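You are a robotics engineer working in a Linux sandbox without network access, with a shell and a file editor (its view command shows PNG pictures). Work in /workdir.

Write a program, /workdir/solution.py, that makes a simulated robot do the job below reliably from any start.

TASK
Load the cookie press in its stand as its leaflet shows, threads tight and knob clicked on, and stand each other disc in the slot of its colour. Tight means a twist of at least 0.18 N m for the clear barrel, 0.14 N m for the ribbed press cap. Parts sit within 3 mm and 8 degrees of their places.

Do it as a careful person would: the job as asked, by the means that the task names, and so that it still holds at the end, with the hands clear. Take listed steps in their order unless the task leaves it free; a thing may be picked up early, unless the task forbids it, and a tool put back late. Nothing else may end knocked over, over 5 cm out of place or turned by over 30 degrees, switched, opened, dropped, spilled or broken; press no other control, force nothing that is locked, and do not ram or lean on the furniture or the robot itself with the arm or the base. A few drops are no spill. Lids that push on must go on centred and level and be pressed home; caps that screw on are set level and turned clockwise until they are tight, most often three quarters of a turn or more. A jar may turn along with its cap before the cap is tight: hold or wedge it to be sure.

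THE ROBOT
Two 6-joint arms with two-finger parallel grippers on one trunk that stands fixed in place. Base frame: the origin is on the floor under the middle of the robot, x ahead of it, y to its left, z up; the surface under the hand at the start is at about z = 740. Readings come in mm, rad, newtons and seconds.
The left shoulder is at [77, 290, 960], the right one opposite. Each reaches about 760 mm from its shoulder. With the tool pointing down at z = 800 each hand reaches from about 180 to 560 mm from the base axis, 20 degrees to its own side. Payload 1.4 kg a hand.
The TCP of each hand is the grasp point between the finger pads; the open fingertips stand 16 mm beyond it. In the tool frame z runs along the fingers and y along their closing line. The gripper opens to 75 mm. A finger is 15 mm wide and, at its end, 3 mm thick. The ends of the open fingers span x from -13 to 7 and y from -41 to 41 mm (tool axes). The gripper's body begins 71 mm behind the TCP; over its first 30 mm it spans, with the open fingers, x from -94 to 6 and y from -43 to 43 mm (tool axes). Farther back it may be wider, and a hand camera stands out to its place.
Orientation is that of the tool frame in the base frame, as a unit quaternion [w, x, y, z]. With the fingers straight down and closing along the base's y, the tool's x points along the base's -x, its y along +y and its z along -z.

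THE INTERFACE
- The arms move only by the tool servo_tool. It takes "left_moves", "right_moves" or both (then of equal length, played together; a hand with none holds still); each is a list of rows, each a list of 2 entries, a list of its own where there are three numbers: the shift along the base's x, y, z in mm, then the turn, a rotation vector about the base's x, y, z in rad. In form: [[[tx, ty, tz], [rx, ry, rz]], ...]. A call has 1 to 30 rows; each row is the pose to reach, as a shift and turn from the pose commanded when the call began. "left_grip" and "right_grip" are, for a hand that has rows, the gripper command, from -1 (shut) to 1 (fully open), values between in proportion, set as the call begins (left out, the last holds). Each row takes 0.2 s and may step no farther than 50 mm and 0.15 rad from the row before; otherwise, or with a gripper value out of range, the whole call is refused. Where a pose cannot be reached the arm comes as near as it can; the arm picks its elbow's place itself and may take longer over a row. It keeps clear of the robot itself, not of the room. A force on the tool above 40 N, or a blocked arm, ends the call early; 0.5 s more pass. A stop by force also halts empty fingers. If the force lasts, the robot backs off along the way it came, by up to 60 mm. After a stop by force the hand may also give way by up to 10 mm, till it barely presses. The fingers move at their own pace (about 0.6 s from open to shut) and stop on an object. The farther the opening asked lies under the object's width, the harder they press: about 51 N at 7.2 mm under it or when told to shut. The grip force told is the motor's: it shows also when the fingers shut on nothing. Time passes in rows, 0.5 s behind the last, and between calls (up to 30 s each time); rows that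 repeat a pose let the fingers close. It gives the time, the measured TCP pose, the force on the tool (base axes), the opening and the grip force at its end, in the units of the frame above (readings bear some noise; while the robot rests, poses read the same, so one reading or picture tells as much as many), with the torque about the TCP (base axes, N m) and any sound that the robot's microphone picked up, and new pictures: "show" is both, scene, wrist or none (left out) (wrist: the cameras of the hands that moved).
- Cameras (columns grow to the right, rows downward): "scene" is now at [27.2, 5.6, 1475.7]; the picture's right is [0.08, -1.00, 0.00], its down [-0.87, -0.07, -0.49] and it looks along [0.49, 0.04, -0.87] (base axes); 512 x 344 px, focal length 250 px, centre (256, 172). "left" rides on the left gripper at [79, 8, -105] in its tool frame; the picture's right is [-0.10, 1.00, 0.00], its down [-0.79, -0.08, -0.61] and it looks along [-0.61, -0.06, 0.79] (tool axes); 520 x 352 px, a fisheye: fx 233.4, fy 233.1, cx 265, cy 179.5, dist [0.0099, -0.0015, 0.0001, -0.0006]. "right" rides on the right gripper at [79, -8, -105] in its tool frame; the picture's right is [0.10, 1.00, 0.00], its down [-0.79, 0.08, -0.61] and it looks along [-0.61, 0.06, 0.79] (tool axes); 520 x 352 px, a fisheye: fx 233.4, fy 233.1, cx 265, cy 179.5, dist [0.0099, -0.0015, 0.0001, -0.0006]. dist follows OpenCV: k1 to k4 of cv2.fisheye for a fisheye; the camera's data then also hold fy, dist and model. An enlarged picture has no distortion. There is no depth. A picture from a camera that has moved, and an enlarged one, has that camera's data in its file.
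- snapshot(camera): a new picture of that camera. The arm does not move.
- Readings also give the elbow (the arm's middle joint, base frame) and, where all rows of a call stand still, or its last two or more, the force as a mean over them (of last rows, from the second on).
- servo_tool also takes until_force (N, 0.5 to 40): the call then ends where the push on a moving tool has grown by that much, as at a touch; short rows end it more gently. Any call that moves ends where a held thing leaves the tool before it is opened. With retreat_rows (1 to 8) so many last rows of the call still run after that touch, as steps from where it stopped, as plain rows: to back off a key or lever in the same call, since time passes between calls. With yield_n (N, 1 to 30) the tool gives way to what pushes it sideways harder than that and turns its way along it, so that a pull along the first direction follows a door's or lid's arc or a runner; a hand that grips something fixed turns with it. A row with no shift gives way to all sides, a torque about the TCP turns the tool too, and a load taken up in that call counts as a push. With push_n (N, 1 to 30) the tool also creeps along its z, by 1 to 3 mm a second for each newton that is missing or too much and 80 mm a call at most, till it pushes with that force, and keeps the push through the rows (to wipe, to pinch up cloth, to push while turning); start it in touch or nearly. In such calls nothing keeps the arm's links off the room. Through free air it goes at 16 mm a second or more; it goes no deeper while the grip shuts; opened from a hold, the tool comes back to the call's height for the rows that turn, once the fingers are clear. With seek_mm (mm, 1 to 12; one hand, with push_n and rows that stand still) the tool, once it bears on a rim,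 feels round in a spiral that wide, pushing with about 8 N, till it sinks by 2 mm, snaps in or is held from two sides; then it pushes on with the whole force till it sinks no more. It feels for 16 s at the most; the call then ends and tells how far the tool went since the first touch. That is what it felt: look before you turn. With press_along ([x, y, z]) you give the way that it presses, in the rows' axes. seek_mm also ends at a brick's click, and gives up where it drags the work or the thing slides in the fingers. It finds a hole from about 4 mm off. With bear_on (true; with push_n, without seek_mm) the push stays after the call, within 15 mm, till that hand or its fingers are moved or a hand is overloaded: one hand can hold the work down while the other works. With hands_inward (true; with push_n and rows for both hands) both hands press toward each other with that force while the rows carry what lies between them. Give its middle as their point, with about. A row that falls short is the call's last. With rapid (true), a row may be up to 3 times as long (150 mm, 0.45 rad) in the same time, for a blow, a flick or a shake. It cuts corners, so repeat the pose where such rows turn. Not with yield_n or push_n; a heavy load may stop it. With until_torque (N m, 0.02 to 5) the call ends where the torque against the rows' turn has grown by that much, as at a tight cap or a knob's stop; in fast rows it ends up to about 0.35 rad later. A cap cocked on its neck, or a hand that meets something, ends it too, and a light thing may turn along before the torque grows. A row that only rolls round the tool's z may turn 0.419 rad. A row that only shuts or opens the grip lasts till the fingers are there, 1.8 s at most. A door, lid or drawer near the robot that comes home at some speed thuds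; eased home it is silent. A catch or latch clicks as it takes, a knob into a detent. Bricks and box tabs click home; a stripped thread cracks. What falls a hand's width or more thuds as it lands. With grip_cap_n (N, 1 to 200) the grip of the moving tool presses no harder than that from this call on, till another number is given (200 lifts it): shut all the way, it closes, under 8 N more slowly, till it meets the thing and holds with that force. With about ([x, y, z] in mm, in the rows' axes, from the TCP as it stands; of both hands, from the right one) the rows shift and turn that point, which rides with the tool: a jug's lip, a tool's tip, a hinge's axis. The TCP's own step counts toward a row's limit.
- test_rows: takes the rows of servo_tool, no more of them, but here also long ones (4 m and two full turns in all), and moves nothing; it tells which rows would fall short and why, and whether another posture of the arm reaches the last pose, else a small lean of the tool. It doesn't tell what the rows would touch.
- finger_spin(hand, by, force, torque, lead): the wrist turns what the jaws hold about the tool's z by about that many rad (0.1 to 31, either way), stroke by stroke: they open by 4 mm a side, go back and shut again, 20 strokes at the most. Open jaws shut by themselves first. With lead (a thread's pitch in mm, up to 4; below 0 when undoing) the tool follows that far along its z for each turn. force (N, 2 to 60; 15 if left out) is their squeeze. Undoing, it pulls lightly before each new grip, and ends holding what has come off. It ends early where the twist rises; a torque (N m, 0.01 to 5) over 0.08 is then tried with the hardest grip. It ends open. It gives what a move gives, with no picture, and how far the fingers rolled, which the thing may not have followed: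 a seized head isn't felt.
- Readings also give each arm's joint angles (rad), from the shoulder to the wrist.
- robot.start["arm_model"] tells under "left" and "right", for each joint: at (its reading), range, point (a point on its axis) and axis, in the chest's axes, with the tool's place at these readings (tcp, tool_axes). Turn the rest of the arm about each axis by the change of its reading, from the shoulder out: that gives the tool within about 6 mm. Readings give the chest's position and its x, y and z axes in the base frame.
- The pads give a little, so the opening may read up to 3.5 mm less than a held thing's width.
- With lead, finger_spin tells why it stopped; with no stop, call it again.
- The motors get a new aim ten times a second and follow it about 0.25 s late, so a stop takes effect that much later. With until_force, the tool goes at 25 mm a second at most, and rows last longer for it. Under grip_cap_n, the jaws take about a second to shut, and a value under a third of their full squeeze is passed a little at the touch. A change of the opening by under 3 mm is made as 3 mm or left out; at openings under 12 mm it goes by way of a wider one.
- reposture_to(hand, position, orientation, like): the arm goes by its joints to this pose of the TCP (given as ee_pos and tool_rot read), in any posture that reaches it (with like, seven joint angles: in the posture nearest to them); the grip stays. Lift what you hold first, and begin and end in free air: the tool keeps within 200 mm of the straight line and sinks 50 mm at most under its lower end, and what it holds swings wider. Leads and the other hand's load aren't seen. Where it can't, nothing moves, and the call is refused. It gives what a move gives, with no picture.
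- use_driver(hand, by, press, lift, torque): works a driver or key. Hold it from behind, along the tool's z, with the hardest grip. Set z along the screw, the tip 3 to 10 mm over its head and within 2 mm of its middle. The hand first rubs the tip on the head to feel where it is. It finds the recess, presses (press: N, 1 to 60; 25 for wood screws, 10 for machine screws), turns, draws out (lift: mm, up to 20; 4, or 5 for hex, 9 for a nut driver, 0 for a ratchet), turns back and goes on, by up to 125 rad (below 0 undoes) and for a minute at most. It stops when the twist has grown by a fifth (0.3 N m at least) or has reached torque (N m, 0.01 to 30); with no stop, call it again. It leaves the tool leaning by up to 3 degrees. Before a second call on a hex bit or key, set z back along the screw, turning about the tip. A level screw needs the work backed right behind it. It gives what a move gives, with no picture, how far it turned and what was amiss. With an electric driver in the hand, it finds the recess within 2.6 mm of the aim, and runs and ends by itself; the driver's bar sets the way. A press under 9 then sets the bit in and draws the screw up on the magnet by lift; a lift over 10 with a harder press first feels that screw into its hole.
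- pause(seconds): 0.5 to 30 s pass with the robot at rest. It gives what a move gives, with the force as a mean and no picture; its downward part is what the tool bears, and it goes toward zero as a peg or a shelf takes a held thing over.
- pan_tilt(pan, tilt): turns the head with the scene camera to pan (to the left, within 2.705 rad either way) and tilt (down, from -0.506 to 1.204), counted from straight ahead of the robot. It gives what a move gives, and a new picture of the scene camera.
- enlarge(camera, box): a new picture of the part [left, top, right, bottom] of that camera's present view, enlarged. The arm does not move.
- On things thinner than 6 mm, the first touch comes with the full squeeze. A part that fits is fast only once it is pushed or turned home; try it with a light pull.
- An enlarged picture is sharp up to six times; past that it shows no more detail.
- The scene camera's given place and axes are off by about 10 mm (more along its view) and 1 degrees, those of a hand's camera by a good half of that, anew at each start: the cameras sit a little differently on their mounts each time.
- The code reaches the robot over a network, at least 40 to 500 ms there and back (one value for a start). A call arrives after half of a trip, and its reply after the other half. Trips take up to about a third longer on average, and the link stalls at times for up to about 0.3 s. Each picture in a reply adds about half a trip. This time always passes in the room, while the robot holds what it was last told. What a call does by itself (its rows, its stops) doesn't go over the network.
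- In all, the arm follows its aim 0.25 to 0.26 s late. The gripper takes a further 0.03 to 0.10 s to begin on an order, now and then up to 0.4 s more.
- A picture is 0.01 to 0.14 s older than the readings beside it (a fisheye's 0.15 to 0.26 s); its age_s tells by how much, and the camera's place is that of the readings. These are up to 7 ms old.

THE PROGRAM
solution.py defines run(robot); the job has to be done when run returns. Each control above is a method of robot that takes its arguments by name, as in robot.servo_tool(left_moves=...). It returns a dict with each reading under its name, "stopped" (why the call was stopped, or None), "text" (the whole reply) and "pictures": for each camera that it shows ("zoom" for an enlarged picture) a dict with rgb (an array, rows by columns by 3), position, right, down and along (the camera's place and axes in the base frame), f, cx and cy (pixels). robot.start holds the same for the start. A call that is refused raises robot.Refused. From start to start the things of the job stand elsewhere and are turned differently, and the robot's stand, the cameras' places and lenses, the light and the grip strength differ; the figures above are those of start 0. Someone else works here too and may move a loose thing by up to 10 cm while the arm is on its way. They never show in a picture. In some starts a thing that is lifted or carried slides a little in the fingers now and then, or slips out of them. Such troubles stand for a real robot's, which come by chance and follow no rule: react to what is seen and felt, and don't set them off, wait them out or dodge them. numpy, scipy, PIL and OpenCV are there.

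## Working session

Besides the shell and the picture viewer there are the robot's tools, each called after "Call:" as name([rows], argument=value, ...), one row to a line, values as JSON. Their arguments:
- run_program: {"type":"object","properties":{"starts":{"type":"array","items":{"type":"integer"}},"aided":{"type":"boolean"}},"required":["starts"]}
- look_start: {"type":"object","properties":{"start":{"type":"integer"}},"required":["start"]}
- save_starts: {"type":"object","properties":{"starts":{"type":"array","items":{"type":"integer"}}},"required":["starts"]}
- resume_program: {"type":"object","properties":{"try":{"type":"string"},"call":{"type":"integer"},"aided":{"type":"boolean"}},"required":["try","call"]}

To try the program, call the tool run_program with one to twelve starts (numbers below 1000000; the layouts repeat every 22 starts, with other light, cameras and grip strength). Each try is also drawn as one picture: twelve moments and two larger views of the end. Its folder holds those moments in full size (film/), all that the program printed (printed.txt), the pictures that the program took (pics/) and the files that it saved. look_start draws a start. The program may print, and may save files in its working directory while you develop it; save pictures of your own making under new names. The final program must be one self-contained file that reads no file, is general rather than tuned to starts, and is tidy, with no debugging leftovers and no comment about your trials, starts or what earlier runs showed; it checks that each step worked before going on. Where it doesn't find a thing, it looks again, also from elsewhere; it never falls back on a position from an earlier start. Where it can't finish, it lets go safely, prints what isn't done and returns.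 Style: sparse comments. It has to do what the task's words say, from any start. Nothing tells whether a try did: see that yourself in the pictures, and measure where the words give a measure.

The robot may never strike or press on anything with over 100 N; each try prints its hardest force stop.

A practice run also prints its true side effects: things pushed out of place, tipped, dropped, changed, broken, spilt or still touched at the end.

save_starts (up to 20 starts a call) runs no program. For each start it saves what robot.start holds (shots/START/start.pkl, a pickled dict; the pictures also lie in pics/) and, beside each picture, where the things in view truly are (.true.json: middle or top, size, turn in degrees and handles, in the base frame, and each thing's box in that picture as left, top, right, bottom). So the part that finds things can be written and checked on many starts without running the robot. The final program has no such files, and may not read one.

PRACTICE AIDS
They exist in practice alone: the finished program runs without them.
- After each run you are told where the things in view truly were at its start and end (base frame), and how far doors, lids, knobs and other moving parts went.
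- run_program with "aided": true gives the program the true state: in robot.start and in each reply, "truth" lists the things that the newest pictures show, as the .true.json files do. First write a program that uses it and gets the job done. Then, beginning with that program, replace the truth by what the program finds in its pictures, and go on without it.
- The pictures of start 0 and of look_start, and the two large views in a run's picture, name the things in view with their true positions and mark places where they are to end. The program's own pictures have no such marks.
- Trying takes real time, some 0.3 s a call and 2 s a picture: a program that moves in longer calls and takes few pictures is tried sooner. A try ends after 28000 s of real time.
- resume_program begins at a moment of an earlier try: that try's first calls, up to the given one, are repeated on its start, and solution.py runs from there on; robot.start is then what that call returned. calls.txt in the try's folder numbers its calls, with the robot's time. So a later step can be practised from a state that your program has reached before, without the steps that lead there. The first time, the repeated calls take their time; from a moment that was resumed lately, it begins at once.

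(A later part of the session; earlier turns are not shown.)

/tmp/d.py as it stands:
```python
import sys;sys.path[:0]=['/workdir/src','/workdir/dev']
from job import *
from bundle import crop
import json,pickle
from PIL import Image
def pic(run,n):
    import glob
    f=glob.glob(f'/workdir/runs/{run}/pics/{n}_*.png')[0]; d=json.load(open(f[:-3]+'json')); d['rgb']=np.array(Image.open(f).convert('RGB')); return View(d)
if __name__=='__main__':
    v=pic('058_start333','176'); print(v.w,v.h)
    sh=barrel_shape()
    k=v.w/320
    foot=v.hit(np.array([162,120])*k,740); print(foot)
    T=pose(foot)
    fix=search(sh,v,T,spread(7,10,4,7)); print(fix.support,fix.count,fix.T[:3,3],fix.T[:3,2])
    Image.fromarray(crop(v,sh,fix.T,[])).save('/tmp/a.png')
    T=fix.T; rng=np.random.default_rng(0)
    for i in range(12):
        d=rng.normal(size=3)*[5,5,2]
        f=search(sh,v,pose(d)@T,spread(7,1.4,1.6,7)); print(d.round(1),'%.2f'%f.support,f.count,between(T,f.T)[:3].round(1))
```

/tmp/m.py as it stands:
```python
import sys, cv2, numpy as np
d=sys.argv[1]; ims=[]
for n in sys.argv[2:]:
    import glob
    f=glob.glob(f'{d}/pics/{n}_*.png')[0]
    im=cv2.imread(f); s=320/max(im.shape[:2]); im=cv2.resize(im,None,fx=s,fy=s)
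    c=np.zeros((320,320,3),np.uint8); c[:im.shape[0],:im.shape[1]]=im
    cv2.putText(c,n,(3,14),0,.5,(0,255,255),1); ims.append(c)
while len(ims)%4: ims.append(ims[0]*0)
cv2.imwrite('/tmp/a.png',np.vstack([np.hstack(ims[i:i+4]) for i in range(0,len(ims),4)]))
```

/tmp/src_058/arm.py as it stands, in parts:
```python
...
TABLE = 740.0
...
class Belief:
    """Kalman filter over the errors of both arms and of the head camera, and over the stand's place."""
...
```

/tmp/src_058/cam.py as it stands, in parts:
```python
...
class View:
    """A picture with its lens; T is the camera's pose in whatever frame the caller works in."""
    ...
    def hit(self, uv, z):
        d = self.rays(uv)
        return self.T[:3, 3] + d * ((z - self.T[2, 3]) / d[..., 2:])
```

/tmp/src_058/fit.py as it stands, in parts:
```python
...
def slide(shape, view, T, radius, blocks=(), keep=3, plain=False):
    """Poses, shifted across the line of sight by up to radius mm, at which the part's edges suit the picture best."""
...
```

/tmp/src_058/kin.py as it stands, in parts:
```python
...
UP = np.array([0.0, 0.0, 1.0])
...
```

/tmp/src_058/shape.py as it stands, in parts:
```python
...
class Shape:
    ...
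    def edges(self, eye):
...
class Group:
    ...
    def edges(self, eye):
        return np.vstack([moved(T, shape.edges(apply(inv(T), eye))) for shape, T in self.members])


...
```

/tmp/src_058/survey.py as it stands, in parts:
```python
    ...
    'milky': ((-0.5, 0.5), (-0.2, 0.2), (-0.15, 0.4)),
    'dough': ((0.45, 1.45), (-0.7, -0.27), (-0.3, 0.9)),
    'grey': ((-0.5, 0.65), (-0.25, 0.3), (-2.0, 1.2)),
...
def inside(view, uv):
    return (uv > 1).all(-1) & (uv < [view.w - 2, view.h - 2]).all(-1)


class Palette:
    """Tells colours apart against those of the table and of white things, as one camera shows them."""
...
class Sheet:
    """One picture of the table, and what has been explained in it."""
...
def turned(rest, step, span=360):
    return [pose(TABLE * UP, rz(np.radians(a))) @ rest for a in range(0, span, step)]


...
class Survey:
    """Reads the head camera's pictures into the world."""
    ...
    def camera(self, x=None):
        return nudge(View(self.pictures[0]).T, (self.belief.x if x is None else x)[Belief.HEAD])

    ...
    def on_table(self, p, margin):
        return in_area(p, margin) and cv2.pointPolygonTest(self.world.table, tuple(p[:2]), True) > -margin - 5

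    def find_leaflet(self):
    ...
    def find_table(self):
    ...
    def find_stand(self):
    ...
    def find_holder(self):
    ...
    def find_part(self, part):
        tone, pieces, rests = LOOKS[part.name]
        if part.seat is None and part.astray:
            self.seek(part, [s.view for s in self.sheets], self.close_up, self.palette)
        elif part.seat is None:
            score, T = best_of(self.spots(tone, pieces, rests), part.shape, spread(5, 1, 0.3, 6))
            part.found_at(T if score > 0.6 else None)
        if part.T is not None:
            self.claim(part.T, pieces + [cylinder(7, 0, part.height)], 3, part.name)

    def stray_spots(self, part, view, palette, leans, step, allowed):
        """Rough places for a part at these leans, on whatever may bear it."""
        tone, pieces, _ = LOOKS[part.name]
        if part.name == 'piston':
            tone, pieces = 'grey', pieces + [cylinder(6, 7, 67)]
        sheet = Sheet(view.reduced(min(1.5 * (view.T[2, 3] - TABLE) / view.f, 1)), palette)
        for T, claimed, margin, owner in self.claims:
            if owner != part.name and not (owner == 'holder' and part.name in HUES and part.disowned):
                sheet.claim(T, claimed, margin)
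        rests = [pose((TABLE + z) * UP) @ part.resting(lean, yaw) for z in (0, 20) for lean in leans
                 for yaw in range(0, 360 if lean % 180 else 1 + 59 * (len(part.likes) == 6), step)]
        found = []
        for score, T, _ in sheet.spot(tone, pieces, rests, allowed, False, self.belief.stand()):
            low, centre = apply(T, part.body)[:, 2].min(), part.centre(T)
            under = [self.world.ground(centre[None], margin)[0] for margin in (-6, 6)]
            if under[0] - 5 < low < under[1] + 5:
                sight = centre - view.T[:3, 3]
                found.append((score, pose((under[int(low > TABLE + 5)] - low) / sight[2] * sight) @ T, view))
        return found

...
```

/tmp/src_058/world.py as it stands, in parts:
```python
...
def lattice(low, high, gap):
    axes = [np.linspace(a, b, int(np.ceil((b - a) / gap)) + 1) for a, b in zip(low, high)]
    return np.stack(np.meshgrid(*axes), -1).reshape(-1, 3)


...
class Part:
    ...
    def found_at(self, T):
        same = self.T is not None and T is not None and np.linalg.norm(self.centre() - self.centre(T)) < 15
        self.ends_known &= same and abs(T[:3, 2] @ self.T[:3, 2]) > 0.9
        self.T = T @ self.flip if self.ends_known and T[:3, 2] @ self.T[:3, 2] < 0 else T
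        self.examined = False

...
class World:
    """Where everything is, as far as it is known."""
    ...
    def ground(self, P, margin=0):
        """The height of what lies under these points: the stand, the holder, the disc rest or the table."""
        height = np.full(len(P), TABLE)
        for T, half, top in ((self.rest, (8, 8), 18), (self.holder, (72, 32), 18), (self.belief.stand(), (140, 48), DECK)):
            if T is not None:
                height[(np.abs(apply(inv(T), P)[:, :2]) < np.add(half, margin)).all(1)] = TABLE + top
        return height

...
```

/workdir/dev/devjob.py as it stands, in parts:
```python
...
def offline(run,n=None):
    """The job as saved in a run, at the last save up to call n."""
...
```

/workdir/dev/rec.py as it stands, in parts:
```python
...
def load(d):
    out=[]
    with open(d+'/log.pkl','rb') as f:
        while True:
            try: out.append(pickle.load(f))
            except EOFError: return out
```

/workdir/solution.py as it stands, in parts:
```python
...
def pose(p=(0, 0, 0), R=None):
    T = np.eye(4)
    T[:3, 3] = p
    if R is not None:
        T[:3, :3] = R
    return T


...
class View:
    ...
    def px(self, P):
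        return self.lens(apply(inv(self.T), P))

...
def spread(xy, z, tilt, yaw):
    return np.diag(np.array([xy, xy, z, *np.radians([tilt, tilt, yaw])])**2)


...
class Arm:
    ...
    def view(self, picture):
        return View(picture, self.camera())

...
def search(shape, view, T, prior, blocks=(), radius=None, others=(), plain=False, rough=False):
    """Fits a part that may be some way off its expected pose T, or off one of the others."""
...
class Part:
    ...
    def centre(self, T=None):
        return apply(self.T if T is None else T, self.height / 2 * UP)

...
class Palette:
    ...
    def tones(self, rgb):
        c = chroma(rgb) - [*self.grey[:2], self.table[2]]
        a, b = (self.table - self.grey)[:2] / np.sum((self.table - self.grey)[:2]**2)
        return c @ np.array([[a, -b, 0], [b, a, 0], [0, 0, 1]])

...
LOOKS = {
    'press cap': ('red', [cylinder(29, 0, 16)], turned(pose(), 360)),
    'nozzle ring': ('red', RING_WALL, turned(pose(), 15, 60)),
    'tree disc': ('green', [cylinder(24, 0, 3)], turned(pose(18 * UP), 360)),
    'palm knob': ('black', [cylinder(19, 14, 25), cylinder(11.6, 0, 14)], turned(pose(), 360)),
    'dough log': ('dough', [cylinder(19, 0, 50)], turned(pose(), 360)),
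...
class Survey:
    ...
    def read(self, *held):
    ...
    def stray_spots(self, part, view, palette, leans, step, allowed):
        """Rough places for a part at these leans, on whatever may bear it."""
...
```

View /tmp/a.png

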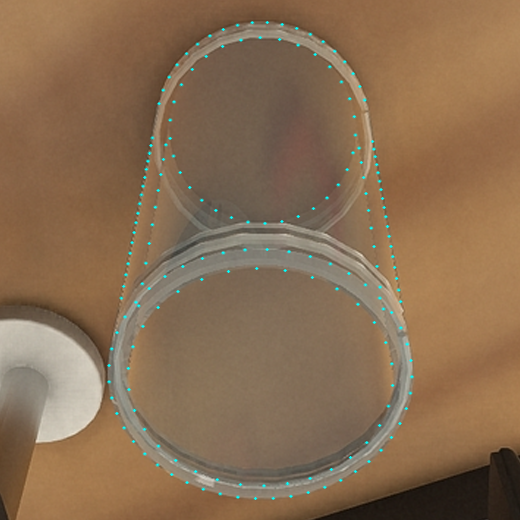

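```bash
cd /workdir; cat src/arm.py; cp dev/sol_main.py solution.py; python3 /tmp/m.py runs/058_start333 187 189 199 202 203 204 205 214 215 216 217 226; ls runs/058_start333/film
```

```text
from shape import *

TABLE = 740.0
# for each joint: its range, how it yields to a load, how its friction holds it back, and its play
LOW = np.array([-2.3, -1.45, -1.5, -3.05, -1.48, -2.03])
HIGH = np.array([2.3, 2.0, 1.42, -0.06, 1.48, 2.03])
SAG = np.array([0.0, 0.0003, 0.002, 0.009, 0.009, 0.0])
STIFFNESS = np.array([80.0, 80, 80, 10, 10, 10])
DRAG = np.array([0, 1.5, 0, 0, 0, 0]) / 1000
PRESLIDE = np.array([6.0, 4, 4, 5, 4, 6]) / 1000
PLAY = np.array([1.5, 3.0, 3.0, 6.0, 4.0, 4.0]) / 1000
PLAY_SPAN = np.array([0.05, 0.35, 0.35, 0.3, 0.15, 0.1])
JOLT = np.array([1.5, 1.5, 1.5, 3.5, 3.5, 4.0]) / 1000
BACKLASH = 0.0023
WRIST_BEARS = 1.7


class Trouble(Exception):
    """A step didn't come out as it should."""


def gravity(side, q):
    T, points, axes = fk(side, q)
    masses = [(1.0, (points[1] + points[2]) / 2, 2), (0.9, (points[2] + points[3]) / 2, 3), (0.4, points[3], 4),
              (0.35, points[4], 5), (0.75, points[4] + 70 * T[:3, 2], 6)]
    lever = np.array([sum(m * (c - points[j]) for m, c, k in masses if j < k) for j in range(6)])
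    return 9.81e-3 * (np.cross(UP, lever) * axes).sum(1)


def jacobian(side, q):
    T, points, axes = fk(side, q)
    return np.vstack([np.cross(axes, T[:3, 3] - points).T, axes.T])


def pressing(side, q, force):
    """The lead of the joints that presses the tool down; what the wrist can't bear becomes a push outward."""
    J = jacobian(side, q)[:3] / 1000
    down, outward = -force * J[2], np.array([np.cos(q[0]), np.sin(q[0]), 0]) @ J
    excess = max(down[3] - WRIST_BEARS, 0)
    return (down + excess * outward / max(-outward[3], 0.1)) / STIFFNESS


def lifted(T, h):
    return pose(h * UP) @ T


def blend(A, B, t):
    return nudge(A, t * between(A, B))


class Belief:
    """Kalman filter over the errors of both arms and of the head camera, and over the stand's place."""
    ARM = {'left': 0, 'right': 18}
    HEAD, STAND = slice(36, 42), slice(42, 48)

    def __init__(self):
        arm = np.r_[np.radians([1.2, 0.8, 1.2, 2.5, 2.5, 2.5]), PLAY, 1, 1, 1, np.radians([0.4] * 3)]
        self.x = np.zeros(48)
        self.P = np.diag(np.r_[arm, arm, 10, 10, 14, np.radians([1.2] * 3), np.zeros(6)]**2)
        self.stand0 = None

    def stand(self, x=None):
        return nudge(self.stand0, (self.x if x is None else x)[self.STAND])

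    def reset_stand(self, T):
        self.stand0 = T
        self.x[self.STAND] = 0
        self.P[self.STAND] = self.P[:, self.STAND] = 0
        self.P[self.STAND, self.STAND] = spread(30, 0.5, 0.05, 10)

    def loosen_stand(self, mm, degrees):
        self.P[self.STAND, self.STAND] += spread(mm, 0, 0, degrees)

    def travelled(self, side, dq):
        """Play in the joints is forgotten as they move."""
        i = self.ARM[side] + np.arange(6, 12)
        keep = np.exp(-np.abs(dq) / PLAY_SPAN)
        self.x[i] *= keep
        self.P[i] *= keep[:, None]
        self.P[:, i] *= keep
        self.P[i, i] += (1 - keep**2) * PLAY**2

    def touched(self, side):
        """A contact may push the joints through their play."""
        i = self.ARM[side] + np.arange(6, 12)
        self.P[i, i] += JOLT**2

    def sight(self, camera, place, own):
        """Prepares a sighting of a part at place(x), unsure by own. Gives its covariance and the update."""
        x0 = np.r_[self.x, np.zeros(6)]
        P = np.zeros((54, 54))
        P[:48, :48], P[48:, 48:] = self.P, own
        now = camera(x0)

        def linear(x):
            def seen(y):
                return now @ inv(camera(y)) @ nudge(place(y), y[48:])
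            T = seen(x)
            return T, np.array([between(T, seen(x + d)) for d in 1e-4 * np.eye(54)]).T * 1e4

        H0 = linear(x0)[1]
        ray = np.r_[(place(x0) - now)[:3, 3], 0, 0, 0]
        floor = spread(0.1, 0.1, 0.08, 0.05) + np.outer(ray, ray) * (1.5e-5 * np.linalg.norm(ray))**2
        S0 = H0 @ P @ H0.T + floor

        def update(fix):
            x = x0
            for _ in range(3):
                T, H = linear(x)
                S = H @ P @ H.T + floor
                K = P @ H.T @ np.linalg.inv(S)
                x = x0 + K @ (between(T, fix.T) + H @ (x - x0))
            gained = np.linalg.inv(fix.cov) - np.linalg.inv(S0)
            after = P - K @ (S - np.linalg.inv(np.linalg.inv(S) + gained)) @ K.T
            self.x, self.P = x[:48], (after + after.T)[:48, :48] / 2
            return nudge(place(x), x[48:])
        return S0, update


class Arm:
    """One arm, moved and read in true coordinates."""

    def __init__(self, robot, side, belief):
        self.robot, self.side, self.belief = robot, side, belief
        self.sign = 1 if side == 'left' else -1
        self.aside = np.array([self.sign * 1.2, -0.25, 0.3, -0.12, 0, 0])
        self.q = self.command = None
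        self.trail = [0.0]
        self.take(robot.start)
        self.lens = View(robot.start['pictures'][side])
        self.mount = inv(self.read) @ self.lens.T
        self.lag = np.array([1, -1])[:, None] * np.array([7, 4, 10, 9, 7, 6]) / 1000
        self.way = np.zeros(6)
        self.load = self.palette = None
        self.parked = False

    def take(self, reply):
        w, *xyz = reply[self.side + '_tool_rot']
        self.read = pose(reply[self.side + '_ee_pos'], Rotation.from_quat([*xyz, w]).as_matrix())
        a = np.delete(reply[self.side + '_joint angles'], 2) - np.pi / 2 * np.array([0, 0, 1, 1, 1, 0])
        q = a * [-self.sign, 1, 1, 1, self.sign, self.sign]
        J = jacobian(self.side, q)[:3]
        q = q + J.T @ np.linalg.solve(J @ J.T + 200**2 * np.eye(3), self.read[:3, 3] - fk(self.side, q)[0][:3, 3])
        if self.q is not None:
            motor, q[0] = q[0], self.q[0]
            for back in self.trail:
                q[0] = np.clip(q[0], motor + back - BACKLASH, motor + back + BACKLASH)
            self.trail = [0.0]
            self.belief.travelled(self.side, q - self.q)
        self.q, self.width, self.reply = q, reply[self.side + '_width'], reply
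        self.bend = SAG * gravity(self.side, q)
        return reply

    def errors(self, x=None):
        e = (self.belief.x if x is None else x)[Belief.ARM[self.side]:][:18]
        return e[:6] + e[6:12], pose(e[12:15], rot(e[15:]))

    def tool(self, x=None):
        offset, end = self.errors(x)
        return fk(self.side, self.q + self.bend + offset)[0] @ end

    def camera(self, x=None):
        return self.tool(x) @ self.mount

    def tool_at(self, q, rough=False):
        offset, end = self.errors()
        return fk(self.side, q + (self.bend if rough else SAG * gravity(self.side, q)) + offset)[0] @ end

    def joints(self, T, rough=False):
        """Joint readings that put the tool truly at T, and the reach left over in mm."""
        offset, end = self.errors()
        q, spare = ik(self.side, T @ inv(end), 2.0)
        return q - offset - (self.bend if rough else SAG * gravity(self.side, q - offset)), spare

    def to_read(self, direction):
        return fk(self.side, self.q)[0][:3, :3] @ self.tool()[:3, :3].T @ direction

    def sync(self):
        """Makes the commanded pose known again."""
        T = fk(self.side, self.q)[0]
        x, y, z, w = Rotation.from_matrix(T[:3, :3]).as_quat()
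        like = np.insert(self.q * [-self.sign, 1, 1, 1, self.sign, self.sign]
                         + np.pi / 2 * np.array([0, 0, 1, 1, 1, 0]), 2, 0)
        try:
            self.take(self.robot.reposture_to(hand=self.side, position=T[:3, 3].tolist(),
                                              orientation=[float(a) for a in (w, x, y, z)], like=like.tolist()))
        except self.robot.Refused:
            pass
        self.command = T

    def aim(self):
        if self.command is None:
            self.sync()
        return self.command

    def send(self, poses, grip=None, **options):
        chain = [self.aim()]
        for T in poses:
            step = between(chain[-1], T)
            n = int(max(np.linalg.norm(step[:3]) / 48, np.linalg.norm(step[3:]) / 0.145)) + 1
            chain += [blend(chain[-1], T, k / n) for k in range(1, n + 1)]
        if grip is not None:
            options[self.side + '_grip'] = float(np.clip(grip / 37.5 - 1, -1, 1))
        for i in range(1, len(chain), 30):
            rows = [between(chain[i - 1], T).reshape(2, 3).tolist() for T in chain[i:i + 30]]
            reply = self.take(self.robot.servo_tool(**{self.side + '_moves': rows}, **options))
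            if reply['stopped'] or 'out of reach' in reply['text']:
                self.command = None
                return reply
        self.command = chain[-1]
        return reply

    def band(self, q):
        """How far each joint's command must lead it, up or down, before it slides."""
        return self.lag + np.array([[1], [-1]]) * DRAG * np.abs(gravity(self.side, q))

    def follow(self, path, hold=0, free=True, press=0.0, insist=False, **options):
        """Runs through joint readings, one a row, leading each joint by the lag that its friction causes."""
        lead, last, origin, poses = ik(self.side, self.aim())[0] - self.q, self.q, self.q, []
        if np.abs(lead).max() > 0.15:
            lead = np.zeros(6)
        for q, force in zip(path, np.broadcast_to(press, len(path))):
            high, low = self.band(q)
            change = (q - last) * (high - low) / PRESLIDE
            if insist:
                high, low = np.maximum(high, lead), np.minimum(low, lead)
            lead = np.clip(lead + change, low, high)
            self.way = np.clip(self.way + (q - last) / 0.006, -1, 1)
            poses.append(fk(self.side, np.clip(q + lead + pressing(self.side, q, force), LOW - 0.02, HIGH + 0.02))[0])
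            last = q
        self.trail = [q[0] - last[0] for q in path[-30:]]
        reply = self.send(poses + poses[-1:] * hold, **options)
        if free and hold and not np.any(press) and self.command is not None:
            for j in np.flatnonzero((np.abs(self.q - origin) > 0.008) & (np.abs(self.way) > 0.99)):
                self.lag[int(self.way[j] < 0), j] += 0.35 * np.clip(last[j] - self.q[j], -0.01, 0.01)
            self.lag[0] = np.maximum(self.lag[0], self.lag[1] + 0.002)
        return reply

    def relax(self):
        """Takes the strain off the joints, so that they don't creep on."""
        return self.send([fk(self.side, self.q + self.lag.mean(0))[0]])

    def straight(self, goals, step):
        """Joint readings along straight lines through true poses."""
        path, last = [], self.tool()
        for T in goals:
            d = between(last, T)
            n = int(max(np.linalg.norm(d[:3]) / step, np.linalg.norm(d[3:]) / 0.06)) + 1
            path += [self.joints(blend(last, T, k / n))[0] for k in range(1, n + 1)]
            last = T
        return path

    def go(self, *goals, step=12.0, **options):
        self.aim()
        return self.follow(self.straight(goals, step), **options)

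    def swing(self, stops, **options):
        """Through joint readings by the joints, easing in and out."""
        self.aim()
        fine = [self.q]
        for q in stops:
            fine += list(np.linspace(fine[-1], q, 21)[1:])
        poses = [fk(self.side, q)[0] for q in fine]
        steps = np.array([between(a, b) for a, b in zip(poses, poses[1:])])
        cost = np.r_[0, np.cumsum(np.maximum(np.linalg.norm(steps[:, :3], axis=1) / 40,
                                             np.linalg.norm(steps[:, 3:], axis=1) / 0.13) + 1e-6)]
        n = int(cost[-1]) + 2
        ease = np.minimum(np.minimum(np.arange(n) + 1, n - np.arange(n)) / 2, 1)
        at = np.cumsum(ease) / ease.sum() * cost[-1]
        return self.follow(np.array([np.interp(at, cost, a) for a in np.array(fine).T]).T, **options)

    def dipped(self, point, z):
        """The joint readings at which the shoulder alone has brought a point of the tool to height z."""
        q = self.q.copy()
        for _ in range(3):
            p = apply(self.tool_at(q), point)
            _, places, axes = fk(self.side, q)
            q[1] += (z - p[2]) / np.cross(axes[1], p - places[1])[2]
        return q

    def poised(self, T, h):
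        """The pose from which the shoulder alone lowers the tool by h, to T."""
        q = self.joints(T)[0]
        q[1] += h / jacobian(self.side, q)[2, 1]
        return self.tool_at(q)

    def trim(self, point, goal, within, tries, dipping=False):
        """Brings a point of the tool over the goal, or onto the arc that dips to it, by the joints that stick least."""
        for k in range(2 * tries + 1):
            q = self.dipped(point, goal[2]) if dipping else self.q
            p = apply(self.tool_at(q), point)
            d = (goal - p)[:2]
            if np.linalg.norm(d) <= within * max(1, 1.6 * k / tries) or k == 2 * tries:
                return
            _, places, axes = fk(self.side, q)
            dq = np.zeros(6)
            dq[[0, 3]] = np.linalg.lstsq(np.cross(axes, p - places)[[0, 3], :2].T, d, rcond=0.1)[0]
            self.follow([self.q + dq], hold=1, free=False, insist=True)

    def dip(self, point, z):
        """Lowers by the shoulder alone, whose arc stays true however it sticks and slips."""
        q = self.dipped(point, z)
        rows = int(abs(q[1] - self.q[1]) / 0.007) + 2
        return self.follow(np.linspace(self.q, q, rows)[1:], hold=2, free=False, insist=True)

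    def grip(self, width, **options):
        return self.send([self.aim()], grip=width, **options)

    def view(self, picture):
        return View(picture, self.camera())

    def wide(self):
        return self.view(self.robot.snapshot(camera=self.side)['pictures'][self.side])

    def close_up(self, points):
        """An enlarged picture that holds these points of the base frame."""
        self.lens.T = self.camera()
        uv = self.lens.px(np.atleast_2d(points))
        half = np.clip(np.ptp(uv, axis=0).max() / 2 + 10, 45, 140)
        middle = np.clip((uv.min(0) + uv.max(0)) / 2, half, [self.lens.w - half, self.lens.h - half])
        box = np.r_[middle - half, middle + half].round().tolist()
        return self.view(self.robot.enlarge(camera=self.side, box=box)['pictures']['zoom'])

    def blocks(self):
        return placed(self.tool(), finger_blocks(self.width))

    def find_fingers(self):
        """Finds the fingers in the hand's own picture, which tells where its camera truly sits."""
        shape, tool = finger_shape(self.width), self.tool()
        view = self.close_up(apply(tool, [[0, -62, -25], [0, 62, -25], [0, 0, 42]]))
        starts = [s for depth in range(-40, 41, 4)
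                  for s in slide(shape, view, pose(depth * view.T[:3, 2]) @ tool, 24, keep=1)]
        fixes = [refine(shape, [view], T, spread(8, 8, 0.6, 0.6), reaches=(3, 2, 1, 0.6, 0.4, 0.4), guess=tool)
                 for _, T in sorted(starts, key=lambda s: -s[0])[:5]]
        best = max(fixes, key=lambda f: f.count)
        if best.support > 0.7:
            self.mount = inv(best.T) @ view.T
        return best.support > 0.7


def search(shape, view, T, prior, blocks=(), radius=None, others=(), plain=False, rough=False):
    """Fits a part that may be some way off its expected pose T, or off one of the others."""
    radius = radius or float(np.clip(3 * np.sqrt(np.linalg.eigvalsh(prior[:3, :3])[-1]), 7, 60))
    ray = view.rays([view.w / 2, view.h / 2])
    deep = np.sqrt(ray @ prior[:3, :3] @ ray)
    starts = sorted((s for S in (T, *others) for k in ((0, -1.3, 1.3) if deep > 1.5 else (0,))
                     for s in slide(shape, view, pose(k * deep * ray) @ S, radius, blocks, 2, plain)), key=lambda s: -s[0])
    reaches = [r for r in (6, 4, 2.5) if r < radius / 3] + ([3, 2.5] if rough else [1.8, 1.8, 1.2, 0.8, 0.5, 0.5])
    fixes = [refine(shape, [view], S, prior, blocks, reaches, T, plain)
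             for score, S in starts[:4] if score > 0.7 * starts[0][0]]
    return max(fixes, key=lambda f: f.count, default=Fix(T, prior))


def swivelled(T, about, degrees):
    return [pose(about, rz(np.radians(a))) @ pose(-about) @ T for a in degrees]
00_0s.png
01_25s.png
02_52s.png
03_78s.png
04_101s.png
05_130s.png
06_174s.png
07_215s.png
08_260s.png
09_310s.png
10_363s.png
11_417s.png
```

Call:
run_program(starts=[333], aided=true)

```text
start 333: the program ran to its end; ended at 703 s after 430 calls; force stops 0; side effects: none; picture: runs/059_start333/film.png
truly, at the start (base frame, mm): slate press stand middle [459.0, 58.0, 755.0], turned -100.0 degrees; nozzle ring middle [291.0, 251.0, 750.0], turned -148.0 degrees; tree disc middle [394.0, 386.0, 759.0], turned -117.0 degrees; chilled dough log middle [488.0, -206.0, 765.0], turned -76.0 degrees; press piston middle [335.0, 103.0, 779.0], turned 54.0 degrees; heart disc middle [591.0, 115.0, 769.0], turned 0.0 degrees; fish disc middle [590.0, 7.0, 769.0], turned 0.0 degrees; shell disc middle [591.0, 79.0, 769.0], turned 0.0 degrees; clear barrel middle [518.0, 286.0, 764.0], turned 176.0 degrees; ribbed press cap middle [312.0, -11.0, 748.0], turned 163.0 degrees; black palm knob middle [380.0, -157.0, 754.0], turned 125.0 degrees; dough coaster middle [375.0, -235.0, 742.0], turned 90.0 degrees; disc rest middle [394.0, 386.0, 749.0], turned 63.0 degrees; purple lead middle [365.0, 520.0, 742.0]; purple round plug middle [463.0, 494.0, 746.0], turned -90.0 degrees; white disc holder middle [591.0, 61.0, 749.0], turned -90.0 degrees
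truly, at the end (base frame, mm): slate press stand middle [459.0, 58.0, 755.0], turned -100.0 degrees; nozzle ring middle [475.0, 141.0, 772.0], turned 138.0 degrees; tree disc middle [475.0, 141.0, 770.0], turned -100.0 degrees; chilled dough log middle [476.0, 141.0, 797.0], turned -60.0 degrees; press piston middle [475.0, 141.0, 861.0], turned 56.0 degrees; star disc middle [460.0, 53.0, 772.0], turned 170.0 degrees; heart disc middle [452.0, 17.0, 772.0], turned 168.0 degrees; fish disc middle [447.0, -16.0, 772.0], turned 169.0 degrees; shell disc middle [439.0, -50.0, 772.0], turned 170.0 degrees; clear barrel middle [475.0, 141.0, 819.0], turned 51.0 degrees; ribbed press cap middle [475.0, 141.0, 864.0], turned 179.0 degrees; black palm knob middle [475.0, 141.0, 902.0], turned 158.0 degrees; purple lead middle [365.0, 520.0, 742.0]; disc rest middle [394.0, 386.0, 749.0], turned 63.0 degrees; blue lead middle [364.0, 636.0, 742.0]; dough coaster middle [375.0, -235.0, 742.0], turned 90.0 degrees
```

```bash
cd /workdir; cp dev/solution_058.py solution.py; grep -nE "TROUBLE|barrel|gripped|at grasp|survey" runs/059_start333/notes.txt | cut -c1-220 | sed -n 12,40p
. dev/env; cat > /tmp/e.py <<'E'
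import sys;sys.path[:0]=['/workdir/src','/workdir/dev','/tmp']
from devjob import *
from d import pic
import json
j,log=offline('059_start333',135)
s=j.survey; w=j.world
def raw(n):
    f=glob.glob(f'/workdir/runs/058_start333/pics/{n}_*.png')[0]; d=json.load(open(f[:-3]+'json')); d['rgb']=np.array(Image.open(f).convert('RGB')); return d
s.pictures=[raw(n) for n in ('187','188','189')]
b=w.parts['clear barrel']; b.T=pose((317,190,740)); b.astray=False
s.close_up=lambda pts:(print('close',pts.mean(0).round()),s.sheets[1].view)[1]
s.read(); print('calm',b.T is not None and b.centre().round())
tone,pieces,rests=LOOKS[b.name]
b.astray=True; s.read(); print('astray',b.T is not None and b.centre().round(),[(round(r[0],2),b.centre(r[1]).round()) for r in b.results])
for v in [x.view for x in s.sheets]:
    print([(round(f[0],2),b.centre(f[1]).round().tolist()) for f in sorted(s.stray_spots(b,v,s.palette,b.rests,30,s.on_table),key=lambda f:-f[0])[:4]])
    f=search(b.shape,v,pose((317,190,740)),spread(10,1,1,5)); print('fit',f.support,f.count,f.T[:3,3])
sh=s.sheets[1]; uv=sh.view.px(np.array([[317,190,z] for z in (750,770,790,810)])).astype(int); print(sh.tones[uv[:,1],uv[:,0]])
E
timeout 100 python3 /tmp/e.py
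```

```text
82:127   178 plan clear barrel left side -62 0.49 1.37 None [[0.0, 360.0], [0.0, 180.0], [1.0, 740.0]]
83:129   184 clear barrel sup 0.79/66 [1.8 -0.1 -0.0|0.0 -0.0 -1.7]
84:132   189 at grasp [0.3 -0.1 2.1|0.1 -0.4 0.0]
85:133   191 gripped 47.30 34.10 [0.3 -0.3 2.0|0.1 -0.4 -0.1]
87:136   197 held clear barrel sup 0.65/118 [1.6 -1.3 -1.5|-0.4 -1.3 -0.0]
89:141   204 == save clear barrel
90:141   204 plan clear barrel left above 8 0.04 0.24 None None
91:143   209 clear barrel sup 0.53/100 [0.2 0.8 -1.5|-0.3 -0.8 -0.0]
92:147   215 at grasp [-0.1 0.2 -0.6|-0.1 -0.2 0.0]
93:148   217 gripped 47.00 37.30 [-0.2 -0.1 -0.7|-0.2 -0.2 0.1]
94:151   220 held clear barrel sup 0.65/114 [-0.1 -0.1 -0.2|0.1 0.2 -0.0]
96:153   222 held clear barrel sup 0.68/119 [0.1 -0.1 -0.1|-0.0 0.0 -0.0]
101:163   234 held clear barrel sup 0.63/111 [-0.0 -0.0 0.0|-0.0 0.0 -0.0]
119:196   320 seated clear barrel sup 0.74/103 [0.5 0.3 -0.8|0.2 -0.3 -0.0]
120:196   320 == save clear barrel
124:205   337 at grasp [0.2 -0.8 -0.2|0.3 -0.5 0.4]
125:206   340 gripped 38.00 4.50 [0.2 -0.5 -0.2|0.3 -0.5 0.5]
143:230   378 at grasp [-0.6 -0.5 1.3|-0.1 -0.2 0.0]
144:231   380 gripped 10.80 27.70 [-0.4 -0.3 1.4|-0.2 -0.1 0.1]
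160:253   412 at grasp [-0.5 0.7 0.3|-0.0 0.0 -0.0]
161:254   414 gripped 57.10 37.70 [-0.6 0.6 -0.0|0.0 0.1 -0.0]
190:300   518 at grasp [-0.6 0.8 -0.3|0.4 0.1 -0.4]
191:301   519 gripped 36.60 36.30 [-0.1 -0.1 -0.1|0.2 0.0 -0.3]
216:334   566 at grasp [0.2 0.5 0.6|-0.4 -0.2 0.0]
217:335   568 gripped 2.30 22.90 [0.5 -0.6 1.1|-0.7 -0.2 -0.0]
231:359   599 at grasp [-0.2 -0.7 0.3|-0.0 0.0 -0.0]
232:360   602 gripped 2.40 19.40 [0.3 -0.3 0.4|-0.0 0.0 0.1]
247:380   629 at grasp [-0.6 -0.3 -0.9|0.1 0.1 -0.1]
248:381   632 gripped 2.50 19.60 [-0.6 -0.3 -1.0|0.1 0.1 -0.1]
calm [ 689. -208.  764.]
close [ 554.   21.  782.]
close [395. -28. 764.]
close [ 399.   16.  786.]
close [292. -16. 788.]
astray [297. -16. 793.] [(np.float64(0.93), array([ 567.,   21.,  764.])), (np.float64(0.82), array([554.,  -2., 806.])), (np.float64(0.76), array([581.,  -6., 782.])), (np.float64(0.84), array([569.,  -2., 807.])), (np.float64(0.7), array([ 405.,   13.,  786.])), (np.float64(0.67), array([390., -31., 794.])), (np.float64(0.7), array([ 405.,   13.,  786.])), (np.float64(0.67), array([390., -31., 794.])), (np.float64(0.97), array([297., -16., 793.]))]
[(0.6, [554.0, 21.0, 782.0]), (0.6, [554.0, 21.0, 782.0]), (0.6, [395.0, -28.0, 764.0]), (0.6, [395.0, -28.0, 764.0])]
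fit 0.6492146596858639 124 [ 319.47  177.6   739.94]
[(0.6, [563.0, 17.0, 764.0]), (0.6, [563.0, 17.0, 764.0]), (0.58, [581.0, -6.0, 782.0]), (0.58, [581.0, -6.0, 782.0])]
fit 0.6544502617801047 125 [ 320.94  181.94  740.  ]
[(0.59, [409.0, 11.0, 764.0]), (0.59, [409.0, 11.0, 764.0]), (0.58, [399.0, 16.0, 786.0]), (0.58, [399.0, 16.0, 786.0])]
fit 0.0 0 [ 317.  190.  740.]
[[ 0.65  0.   -0.26]
 [ 0.43 -0.04 -0.26]
 [ 0.34  0.    0.03]
 [ 0.79  0.01 -0.15]]
```

```bash
cd /workdir; . dev/env; python3 - <<'E'
s=open('src/survey.py').read()
old="""        tone, pieces, rests = LOOKS[part.name]
        if part.seat is None and part.astray:
"""
new="""        tone, pieces, rests = LOOKS[part.name]
        may_stand = part.name == 'clear barrel' and (part.astray or part.T is not None and abs(part.T[2, 2]) > 0.5)
        if part.seat is None and may_stand and (T := self.standing_barrel(part)) is not None:
            part.found_at(T)
        elif part.seat is None and part.astray:
"""
assert old in s
s=s.replace(old,new)
old="""    def stray_spots(self, part, view, palette, leans, step, allowed):
"""
new="""    def standing_barrel(self, part):
        \"\"\"On its end the barrel has hardly a tone of its own, and is found by its edges.\"\"\"
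        spots = [p for p in lattice((200, -560, TABLE), (800, 560, TABLE), 56) if self.on_table(p, 30)]
        views = [sheet.view for sheet in self.sheets[1:]]
        found = [(score, view, T) for view, p in product(views, spots) if inside(view, view.px(p + 47 * UP))
                 for score, T in slide(part.shape, view, pose(p), 34, keep=1)]
        fixes = [search(part.shape, view, pose(view.hit(view.px(T[:3, 3]), TABLE)), spread(3, 1, 0.5, 5))
                 for _, view, T in sorted(found, key=lambda f: -f[0])[:12]]
        best = max(fixes, key=lambda f: f.count, default=None)
        self.dbg = sorted(found, key=lambda f: -f[0])[:12], fixes
        return pose(best.T[:3, 3]) if best and best.support > 0.5 else None

"""+old
s=s.replace(old,new)
open('src/survey.py','w').write(s)
E
cat > /tmp/f.py <<'E'
import sys;sys.path[:0]=['/workdir/src','/workdir/dev','/tmp']
from devjob import *
import json,time
def raw(f):
    d=json.load(open(f[:-3]+'json')); d['rgb']=np.array(Image.open(f).convert('RGB')); return d
jobs=[]
for d in ['058_start333']+[os.path.basename(x) for p in ('05[12]_start304','037_start75','050_start246','044_start144','050_start234','050_start247','044_start14[01]','036_start83','057_start222','038_start107','058_start32[4-9]') for x in glob.glob('/workdir/runs/'+p)]:
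    fs=sorted(glob.glob(f'/workdir/runs/{d}/pics/*.png'))
    idx=[i for i,f in enumerate(fs) if f.endswith('scene.png') and i>3]
    idx=idx[:1] if d.startswith('058_start32') else idx[1:3]
    jobs+=[(d,fs[i:i+3]) for i in idx]
for d,fs in jobs[int(sys.argv[1])::2]:
    w=World(Belief()); s=Survey(None,w); s.pictures=[raw(f) for f in fs]
    views=[View(p,s.camera()) for p in s.pictures]; s.palette=Palette(views[0]); s.sheets=[Sheet(v,s.palette) for v in views]; s.claims=[]; s.find_table()
    t=time.time(); T=s.standing_barrel(w.parts['clear barrel']); f,x=s.dbg
    o=np.argsort([-a.count for a in x]); b=x[o[0]]
    rest=[a for a in x if np.linalg.norm(a.T[:3,3]-b.T[:3,3])>25]
    print(d,os.path.basename(fs[0])[:3],'%.1fs'%(time.time()-t),T is not None,b.T[:2,3].round(),'sup %.2f/%d rank %d slide %.2f (top %.2f last %.2f)'%(b.support,b.count,o[0],f[o[0]][0],f[0][0],f[-1][0]),'next %.2f'%max([a.support for a in rest],default=0),flush=True)
E
(OMP_NUM_THREADS=1 timeout 100 python3 /tmp/f.py 0 > /tmp/f0.txt 2>&1 &  OMP_NUM_THREADS=1 timeout 100 python3 /tmp/f.py 1 > /tmp/f1.txt 2>&1; wait); sort /tmp/f0.txt /tmp/f1.txt
```

```text
036_start83 283 3.2s False [ 365.   15.] sup 0.39/75 rank 9 slide 0.46 (top 0.60 last 0.46) next 0.28
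036_start83 398 3.2s False [ 615. -182.] sup 0.41/78 rank 10 slide 0.46 (top 0.60 last 0.45) next 0.28
037_start75 044 3.2s False [ 604.   88.] sup 0.35/66 rank 11 slide 0.57 (top 0.61 last 0.57) next 0.41
037_start75 143 3.0s True [ 391. -219.] sup 0.52/99 rank 2 slide 0.58 (top 0.58 last 0.55) next 0.41
038_start107 133 3.4s False [ 687.    7.] sup 0.44/78 rank 5 slide 0.52 (top 0.57 last 0.48) next 0.31
038_start107 151 3.3s False [ 531.    5.] sup 0.42/81 rank 2 slide 0.61 (top 0.63 last 0.49) next 0.42
044_start140 145 3.7s False [392. -99.] sup 0.35/58 rank 10 slide 0.52 (top 0.58 last 0.52) next 0.30
044_start140 216 3.6s False [392. -98.] sup 0.36/60 rank 9 slide 0.53 (top 0.61 last 0.51) next 0.28
044_start141 199 2.8s False [ 609.   97.] sup 0.34/65 rank 0 slide 0.57 (top 0.57 last 0.50) next 0.40
044_start141 321 2.8s False [ 609.   97.] sup 0.33/63 rank 1 slide 0.56 (top 0.56 last 0.51) next 0.41
044_start144 046 3.6s False [ 436.   68.] sup 0.32/61 rank 4 slide 0.53 (top 0.59 last 0.51) next 0.41
044_start144 150 3.3s False [ 442.   69.] sup 0.30/58 rank 11 slide 0.51 (top 0.59 last 0.51) next 0.39
050_start234 128 2.9s False [ 725. -151.] sup 0.43/49 rank 5 slide 0.50 (top 0.56 last 0.46) next 0.37
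050_start234 323 2.7s False [ 725. -151.] sup 0.44/50 rank 5 slide 0.50 (top 0.56 last 0.46) next 0.37
050_start246 076 3.0s False [ 542.   96.] sup 0.29/56 rank 4 slide 0.53 (top 0.57 last 0.50) next 0.29
050_start246 188 2.9s False [ 543.   92.] sup 0.26/50 rank 8 slide 0.51 (top 0.58 last 0.49) next 0.29
050_start247 116 3.4s False [506. -23.] sup 0.29/55 rank 11 slide 0.45 (top 0.54 last 0.45) next 0.22
050_start247 284 3.6s False [506. -23.] sup 0.25/47 rank 2 slide 0.51 (top 0.54 last 0.46) next 0.22
051_start304 135 3.6s False [ 682. -145.] sup 0.35/66 rank 2 slide 0.52 (top 0.60 last 0.47) next 0.44
057_start222 036 3.2s False [ 709. -241.] sup 0.33/49 rank 3 slide 0.56 (top 0.58 last 0.53) next 0.30
057_start222 226 3.2s False [ 710. -242.] sup 0.31/46 rank 3 slide 0.55 (top 0.58 last 0.53) next 0.33
058_start324 009 3.2s False [ 660.  110.] sup 0.35/67 rank 5 slide 0.48 (top 0.56 last 0.42) next 0.45
058_start325 008 3.3s False [ 511.   20.] sup 0.32/61 rank 7 slide 0.47 (top 0.54 last 0.47) next 0.36
058_start326 008 3.4s False [ 723. -144.] sup 0.42/54 rank 7 slide 0.49 (top 0.59 last 0.46) next 0.34
058_start327 008 3.5s False [ 667.    7.] sup 0.39/74 rank 3 slide 0.51 (top 0.55 last 0.48) next 0.40
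058_start328 008 3.2s False [ 686.   85.] sup 0.40/70 rank 5 slide 0.50 (top 0.52 last 0.46) next 0.42
058_start329 009 3.5s False [ 228.  250.] sup 0.31/59 rank 1 slide 0.49 (top 0.50 last 0.45) next 0.28
058_start333 187 3.5s False [ 653. -174.] sup 0.34/64 rank 10 slide 0.45 (top 0.54 last 0.45) next 0.35
058_start333 199 3.5s False [ 651. -173.] sup 0.33/63 rank 9 slide 0.45 (top 0.54 last 0.44) next 0.35
```

```bash
cd /workdir; . dev/env; python3 - <<'E'
s=open('src/survey.py').read()
a=s.index("    def standing_barrel"); b=s.index("    def stray_spots")
s=s[:a]+"""    def standing_barrel(self, part):
        \"\"\"On its end the barrel only dims the table a little, so its edges decide.\"\"\"
        found = sorted(self.spots('smoky', LOOKS[part.name][1], turned(pose(), 360)), key=lambda f: -f[0])
        fixes = [search(part.shape, view, T, spread(5, 1, 0.5, 5)) for _, T, view in found[:8]]
        best = max(fixes, key=lambda f: f.count, default=None)
        self.dbg = found[:8], fixes
        return pose(best.T[:3, 3]) if best and best.support > 0.5 else None

"""+s[b:]
s=s.replace("""    'dough': ((0.45""","""    'smoky': ((-0.5, 0.8), (-0.2, 0.2), (-0.6, 0.4)),
    'dough': ((0.45""")
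open('src/survey.py','w').write(s)
s=open('/tmp/f.py').read()
s=s.replace("s.find_table()\n","s.find_leaflet(); s.find_table(); s.find_stand(); s.find_holder()\n").replace("    o=np.argsort","    if not x: print(d,'none'); continue\n    o=np.argsort")
open('/tmp/f.py','w').write(s)
E
(OMP_NUM_THREADS=1 timeout 100 python3 /tmp/f.py 0 > /tmp/f0.txt 2>&1 &  OMP_NUM_THREADS=1 timeout 100 python3 /tmp/f.py 1 > /tmp/f1.txt 2>&1; wait); sort /tmp/f0.txt /tmp/f1.txt; for r in 036_start83 037_start75 038_start107 044_start140 044_start141 044_start144 050_start234 050_start246 050_start247 057_start222; do echo $r $(grep survey runs/$r/notes.txt | sed -E "s/^ *([0-9]+) .*'clear barrel': (\[[^]]*\]|False).*/\1:\2/; t; d" | tr -d ' '); done
```

```text
036_start83 283 0.5s False [ 623.  181.] sup 0.27/52 rank 0 slide 0.57 (top 0.57 last 0.54) next 0.25
036_start83 398 0.6s False [ 627.  183.] sup 0.31/59 rank 0 slide 0.57 (top 0.57 last 0.50) next 0.25
037_start75 044 0.5s False [ 329.  316.] sup 0.34/64 rank 4 slide 0.54 (top 0.56 last 0.44) next 0.31
037_start75 143 0.5s True [ 403. -204.] sup 0.62/119 rank 0 slide 0.88 (top 0.88 last 0.43) next 0.35
038_start107 133 0.4s False [ 607.  377.] sup 0.30/57 rank 5 slide 0.47 (top 0.69 last 0.43) next 0.37
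038_start107 151 0.5s False [ 529.    3.] sup 0.45/85 rank 0 slide 0.80 (top 0.80 last 0.42) next 0.31
044_start140 145 0.5s False [ 298.   68.] sup 0.30/58 rank 0 slide 0.59 (top 0.59 last 0.46) next 0.30
044_start140 216 0.5s False [ 502.   14.] sup 0.32/62 rank 2 slide 0.57 (top 0.66 last 0.50) next 0.30
044_start141 199 0.5s False [375. -45.] sup 0.30/58 rank 1 slide 0.54 (top 0.55 last 0.43) next 0.30
044_start141 321 0.5s True [427. -11.] sup 0.57/109 rank 0 slide 0.66 (top 0.66 last 0.44) next 0.32
044_start144 046 0.5s False [ 573.   34.] sup 0.39/75 rank 0 slide 0.72 (top 0.72 last 0.55) next 0.32
044_start144 150 0.5s False [ 603.  416.] sup 0.35/66 rank 7 slide 0.49 (top 0.59 last 0.49) next 0.34
050_start234 128 0.5s False [ 678.  536.] sup 0.29/55 rank 7 slide 0.44 (top 0.58 last 0.44) next 0.28
050_start234 323 0.5s False [ 688.  540.] sup 0.26/50 rank 5 slide 0.44 (top 0.58 last 0.38) next 0.23
050_start246 076 0.5s False [646. -63.] sup 0.37/71 rank 0 slide 0.58 (top 0.58 last 0.42) next 0.30
050_start246 188 0.5s False [646. -63.] sup 0.40/77 rank 0 slide 0.59 (top 0.59 last 0.42) next 0.26
050_start247 116 0.5s False [ 622. -233.] sup 0.32/62 rank 2 slide 0.57 (top 0.59 last 0.39) next 0.31
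050_start247 284 0.5s True [ 398.   51.] sup 0.51/97 rank 0 slide 0.67 (top 0.67 last 0.44) next 0.34
051_start304 135 0.5s False [ 665.  216.] sup 0.34/65 rank 1 slide 0.58 (top 0.58 last 0.42) next 0.34
057_start222 036 0.5s False [ 650.  416.] sup 0.29/56 rank 1 slide 0.51 (top 0.52 last 0.42) next 0.29
057_start222 226 0.5s False [ 634.  413.] sup 0.30/57 rank 0 slide 0.52 (top 0.52 last 0.42) next 0.19
058_start324 009 0.5s False [ 676. -253.] sup 0.32/61 rank 0 slide 0.57 (top 0.57 last 0.43) next 0.27
058_start325 008 0.5s False [ 653.  168.] sup 0.36/68 rank 2 slide 0.58 (top 0.62 last 0.54) next 0.26
058_start326 008 0.5s False [ 300.  255.] sup 0.36/69 rank 7 slide 0.40 (top 0.73 last 0.40) next 0.31
058_start327 008 0.5s False [ 288.   91.] sup 0.31/58 rank 6 slide 0.42 (top 0.56 last 0.42) next 0.30
058_start328 008 0.5s False [ 678.   90.] sup 0.35/66 rank 0 slide 0.59 (top 0.59 last 0.43) next 0.27
058_start329 009 0.6s False [ 589.  123.] sup 0.31/59 rank 0 slide 0.58 (top 0.58 last 0.48) next 0.29
058_start333 187 0.4s True [ 305.  191.] sup 0.67/128 rank 0 slide 0.76 (top 0.76 last 0.33) next 0.18
058_start333 199 0.5s True [ 304.  190.] sup 0.68/129 rank 1 slide 0.76 (top 0.77 last 0.38) next 0.25
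036_start83 9:[275,251,764,90] 248:[402,-6,786,90] 351:False
037_start75 9:[343,335,764,90] 38:[343,330,764,90] 121:[392,-212,788,0] 239:False
038_start107 9:[567,159,764,90] 110:[640,146,764,90] 127:[552,-1,764,90] 191:[488,-380,764,90]
044_start140 9:[467,207,764,90] 123:[331,76,764,90] 186:[350,205,764,90] 280:False
044_start141 9:[336,331,764,90] 167:False
044_start144 9:[601,30,764,90] 39:[612,31,764,90] 126:[326,-140,764,90] 135:[357,-167,764,90] 146:False 177:[439,67,806,0] 188:[442,43,782,90]
050_start234 9:[396,171,764,90] 109:[383,180,764,90]
050_start246 9:[430,367,764,90] 62:[429,360,764,90] 158:[438,419,764,90]
050_start247 9:[544,140,764,90] 99:[589,46,764,90]
057_start222 9:[494,122,764,90] 30:[510,121,764,90] 192:False
```

```bash
cd /workdir; . dev/env; sed -n '/def ground/,/^    def [a-fh-z]/p' src/world.py | head -30; python3 - <<'E'
s=open('src/survey.py').read()
s=s.replace("""        best = max(fixes, key=lambda f: f.count, default=None)
        self.dbg = found[:8], fixes
        return pose(best.T[:3, 3]) if best and best.support > 0.5 else None
""","""        good = [f for f in fixes if f.support > 0.5 and self.world.ground(f.T[None, :3, 3], 10)[0] < TABLE + 2]
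        return pose(max(good, key=lambda f: f.count).T[:3, 3]) if good else None
""")
open('src/survey.py','w').write(s)
E
sed -i 's/,\[(round(r\[0\],2),b.centre(r\[1\]).round()) for r in b.results\]//; /^for v in/,$d' /tmp/e.py; timeout 100 python3 /tmp/e.py; python3 dev/build.py; diff dev/solution_058.py solution.py
```

```text
    def ground(self, P, margin=0):
        """The height of what lies under these points: the stand, the holder, the disc rest or the table."""
        height = np.full(len(P), TABLE)
        for T, half, top in ((self.rest, (8, 8), 18), (self.holder, (72, 32), 18), (self.belief.stand(), (140, 48), DECK)):
            if T is not None:
                height[(np.abs(apply(inv(T), P)[:, :2]) < np.add(half, margin)).all(1)] = TABLE + top
        return height

    def misfit(self, part, T):
calm [ 321.  182.  787.]
astray [ 321.  182.  787.]
twice: set()
unused: []
long lines: 0 lines: 2645
1299a1300
>     'smoky': ((-0.5, 0.8), (-0.2, 0.2), (-0.6, 0.4)),
1685c1686,1689
<         if part.seat is None and part.astray:
---
>         may_stand = part.name == 'clear barrel' and (part.astray or part.T is not None and abs(part.T[2, 2]) > 0.5)
>         if part.seat is None and may_stand and (T := self.standing_barrel(part)) is not None:
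>             part.found_at(T)
>         elif part.seat is None and part.astray:
1691a1696,1702
> 
>     def standing_barrel(self, part):
>         """On its end the barrel only dims the table a little, so its edges decide."""
>         found = sorted(self.spots('smoky', LOOKS[part.name][1], turned(pose(), 360)), key=lambda f: -f[0])
>         fixes = [search(part.shape, view, T, spread(5, 1, 0.5, 5)) for _, T, view in found[:8]]
>         good = [f for f in fixes if f.support > 0.5 and self.world.ground(f.T[None, :3, 3], 10)[0] < TABLE + 2]
>         return pose(max(good, key=lambda f: f.count).T[:3, 3]) if good else None
```

```bash
cd /workdir; cp solution.py dev/solution_060.py; rm -rf /tmp/src_060; cp -r src /tmp/src_060; python3 -c "import solution; print(solution.run)"
```

```text
<function run at 0x7f9816b50ea0>
```

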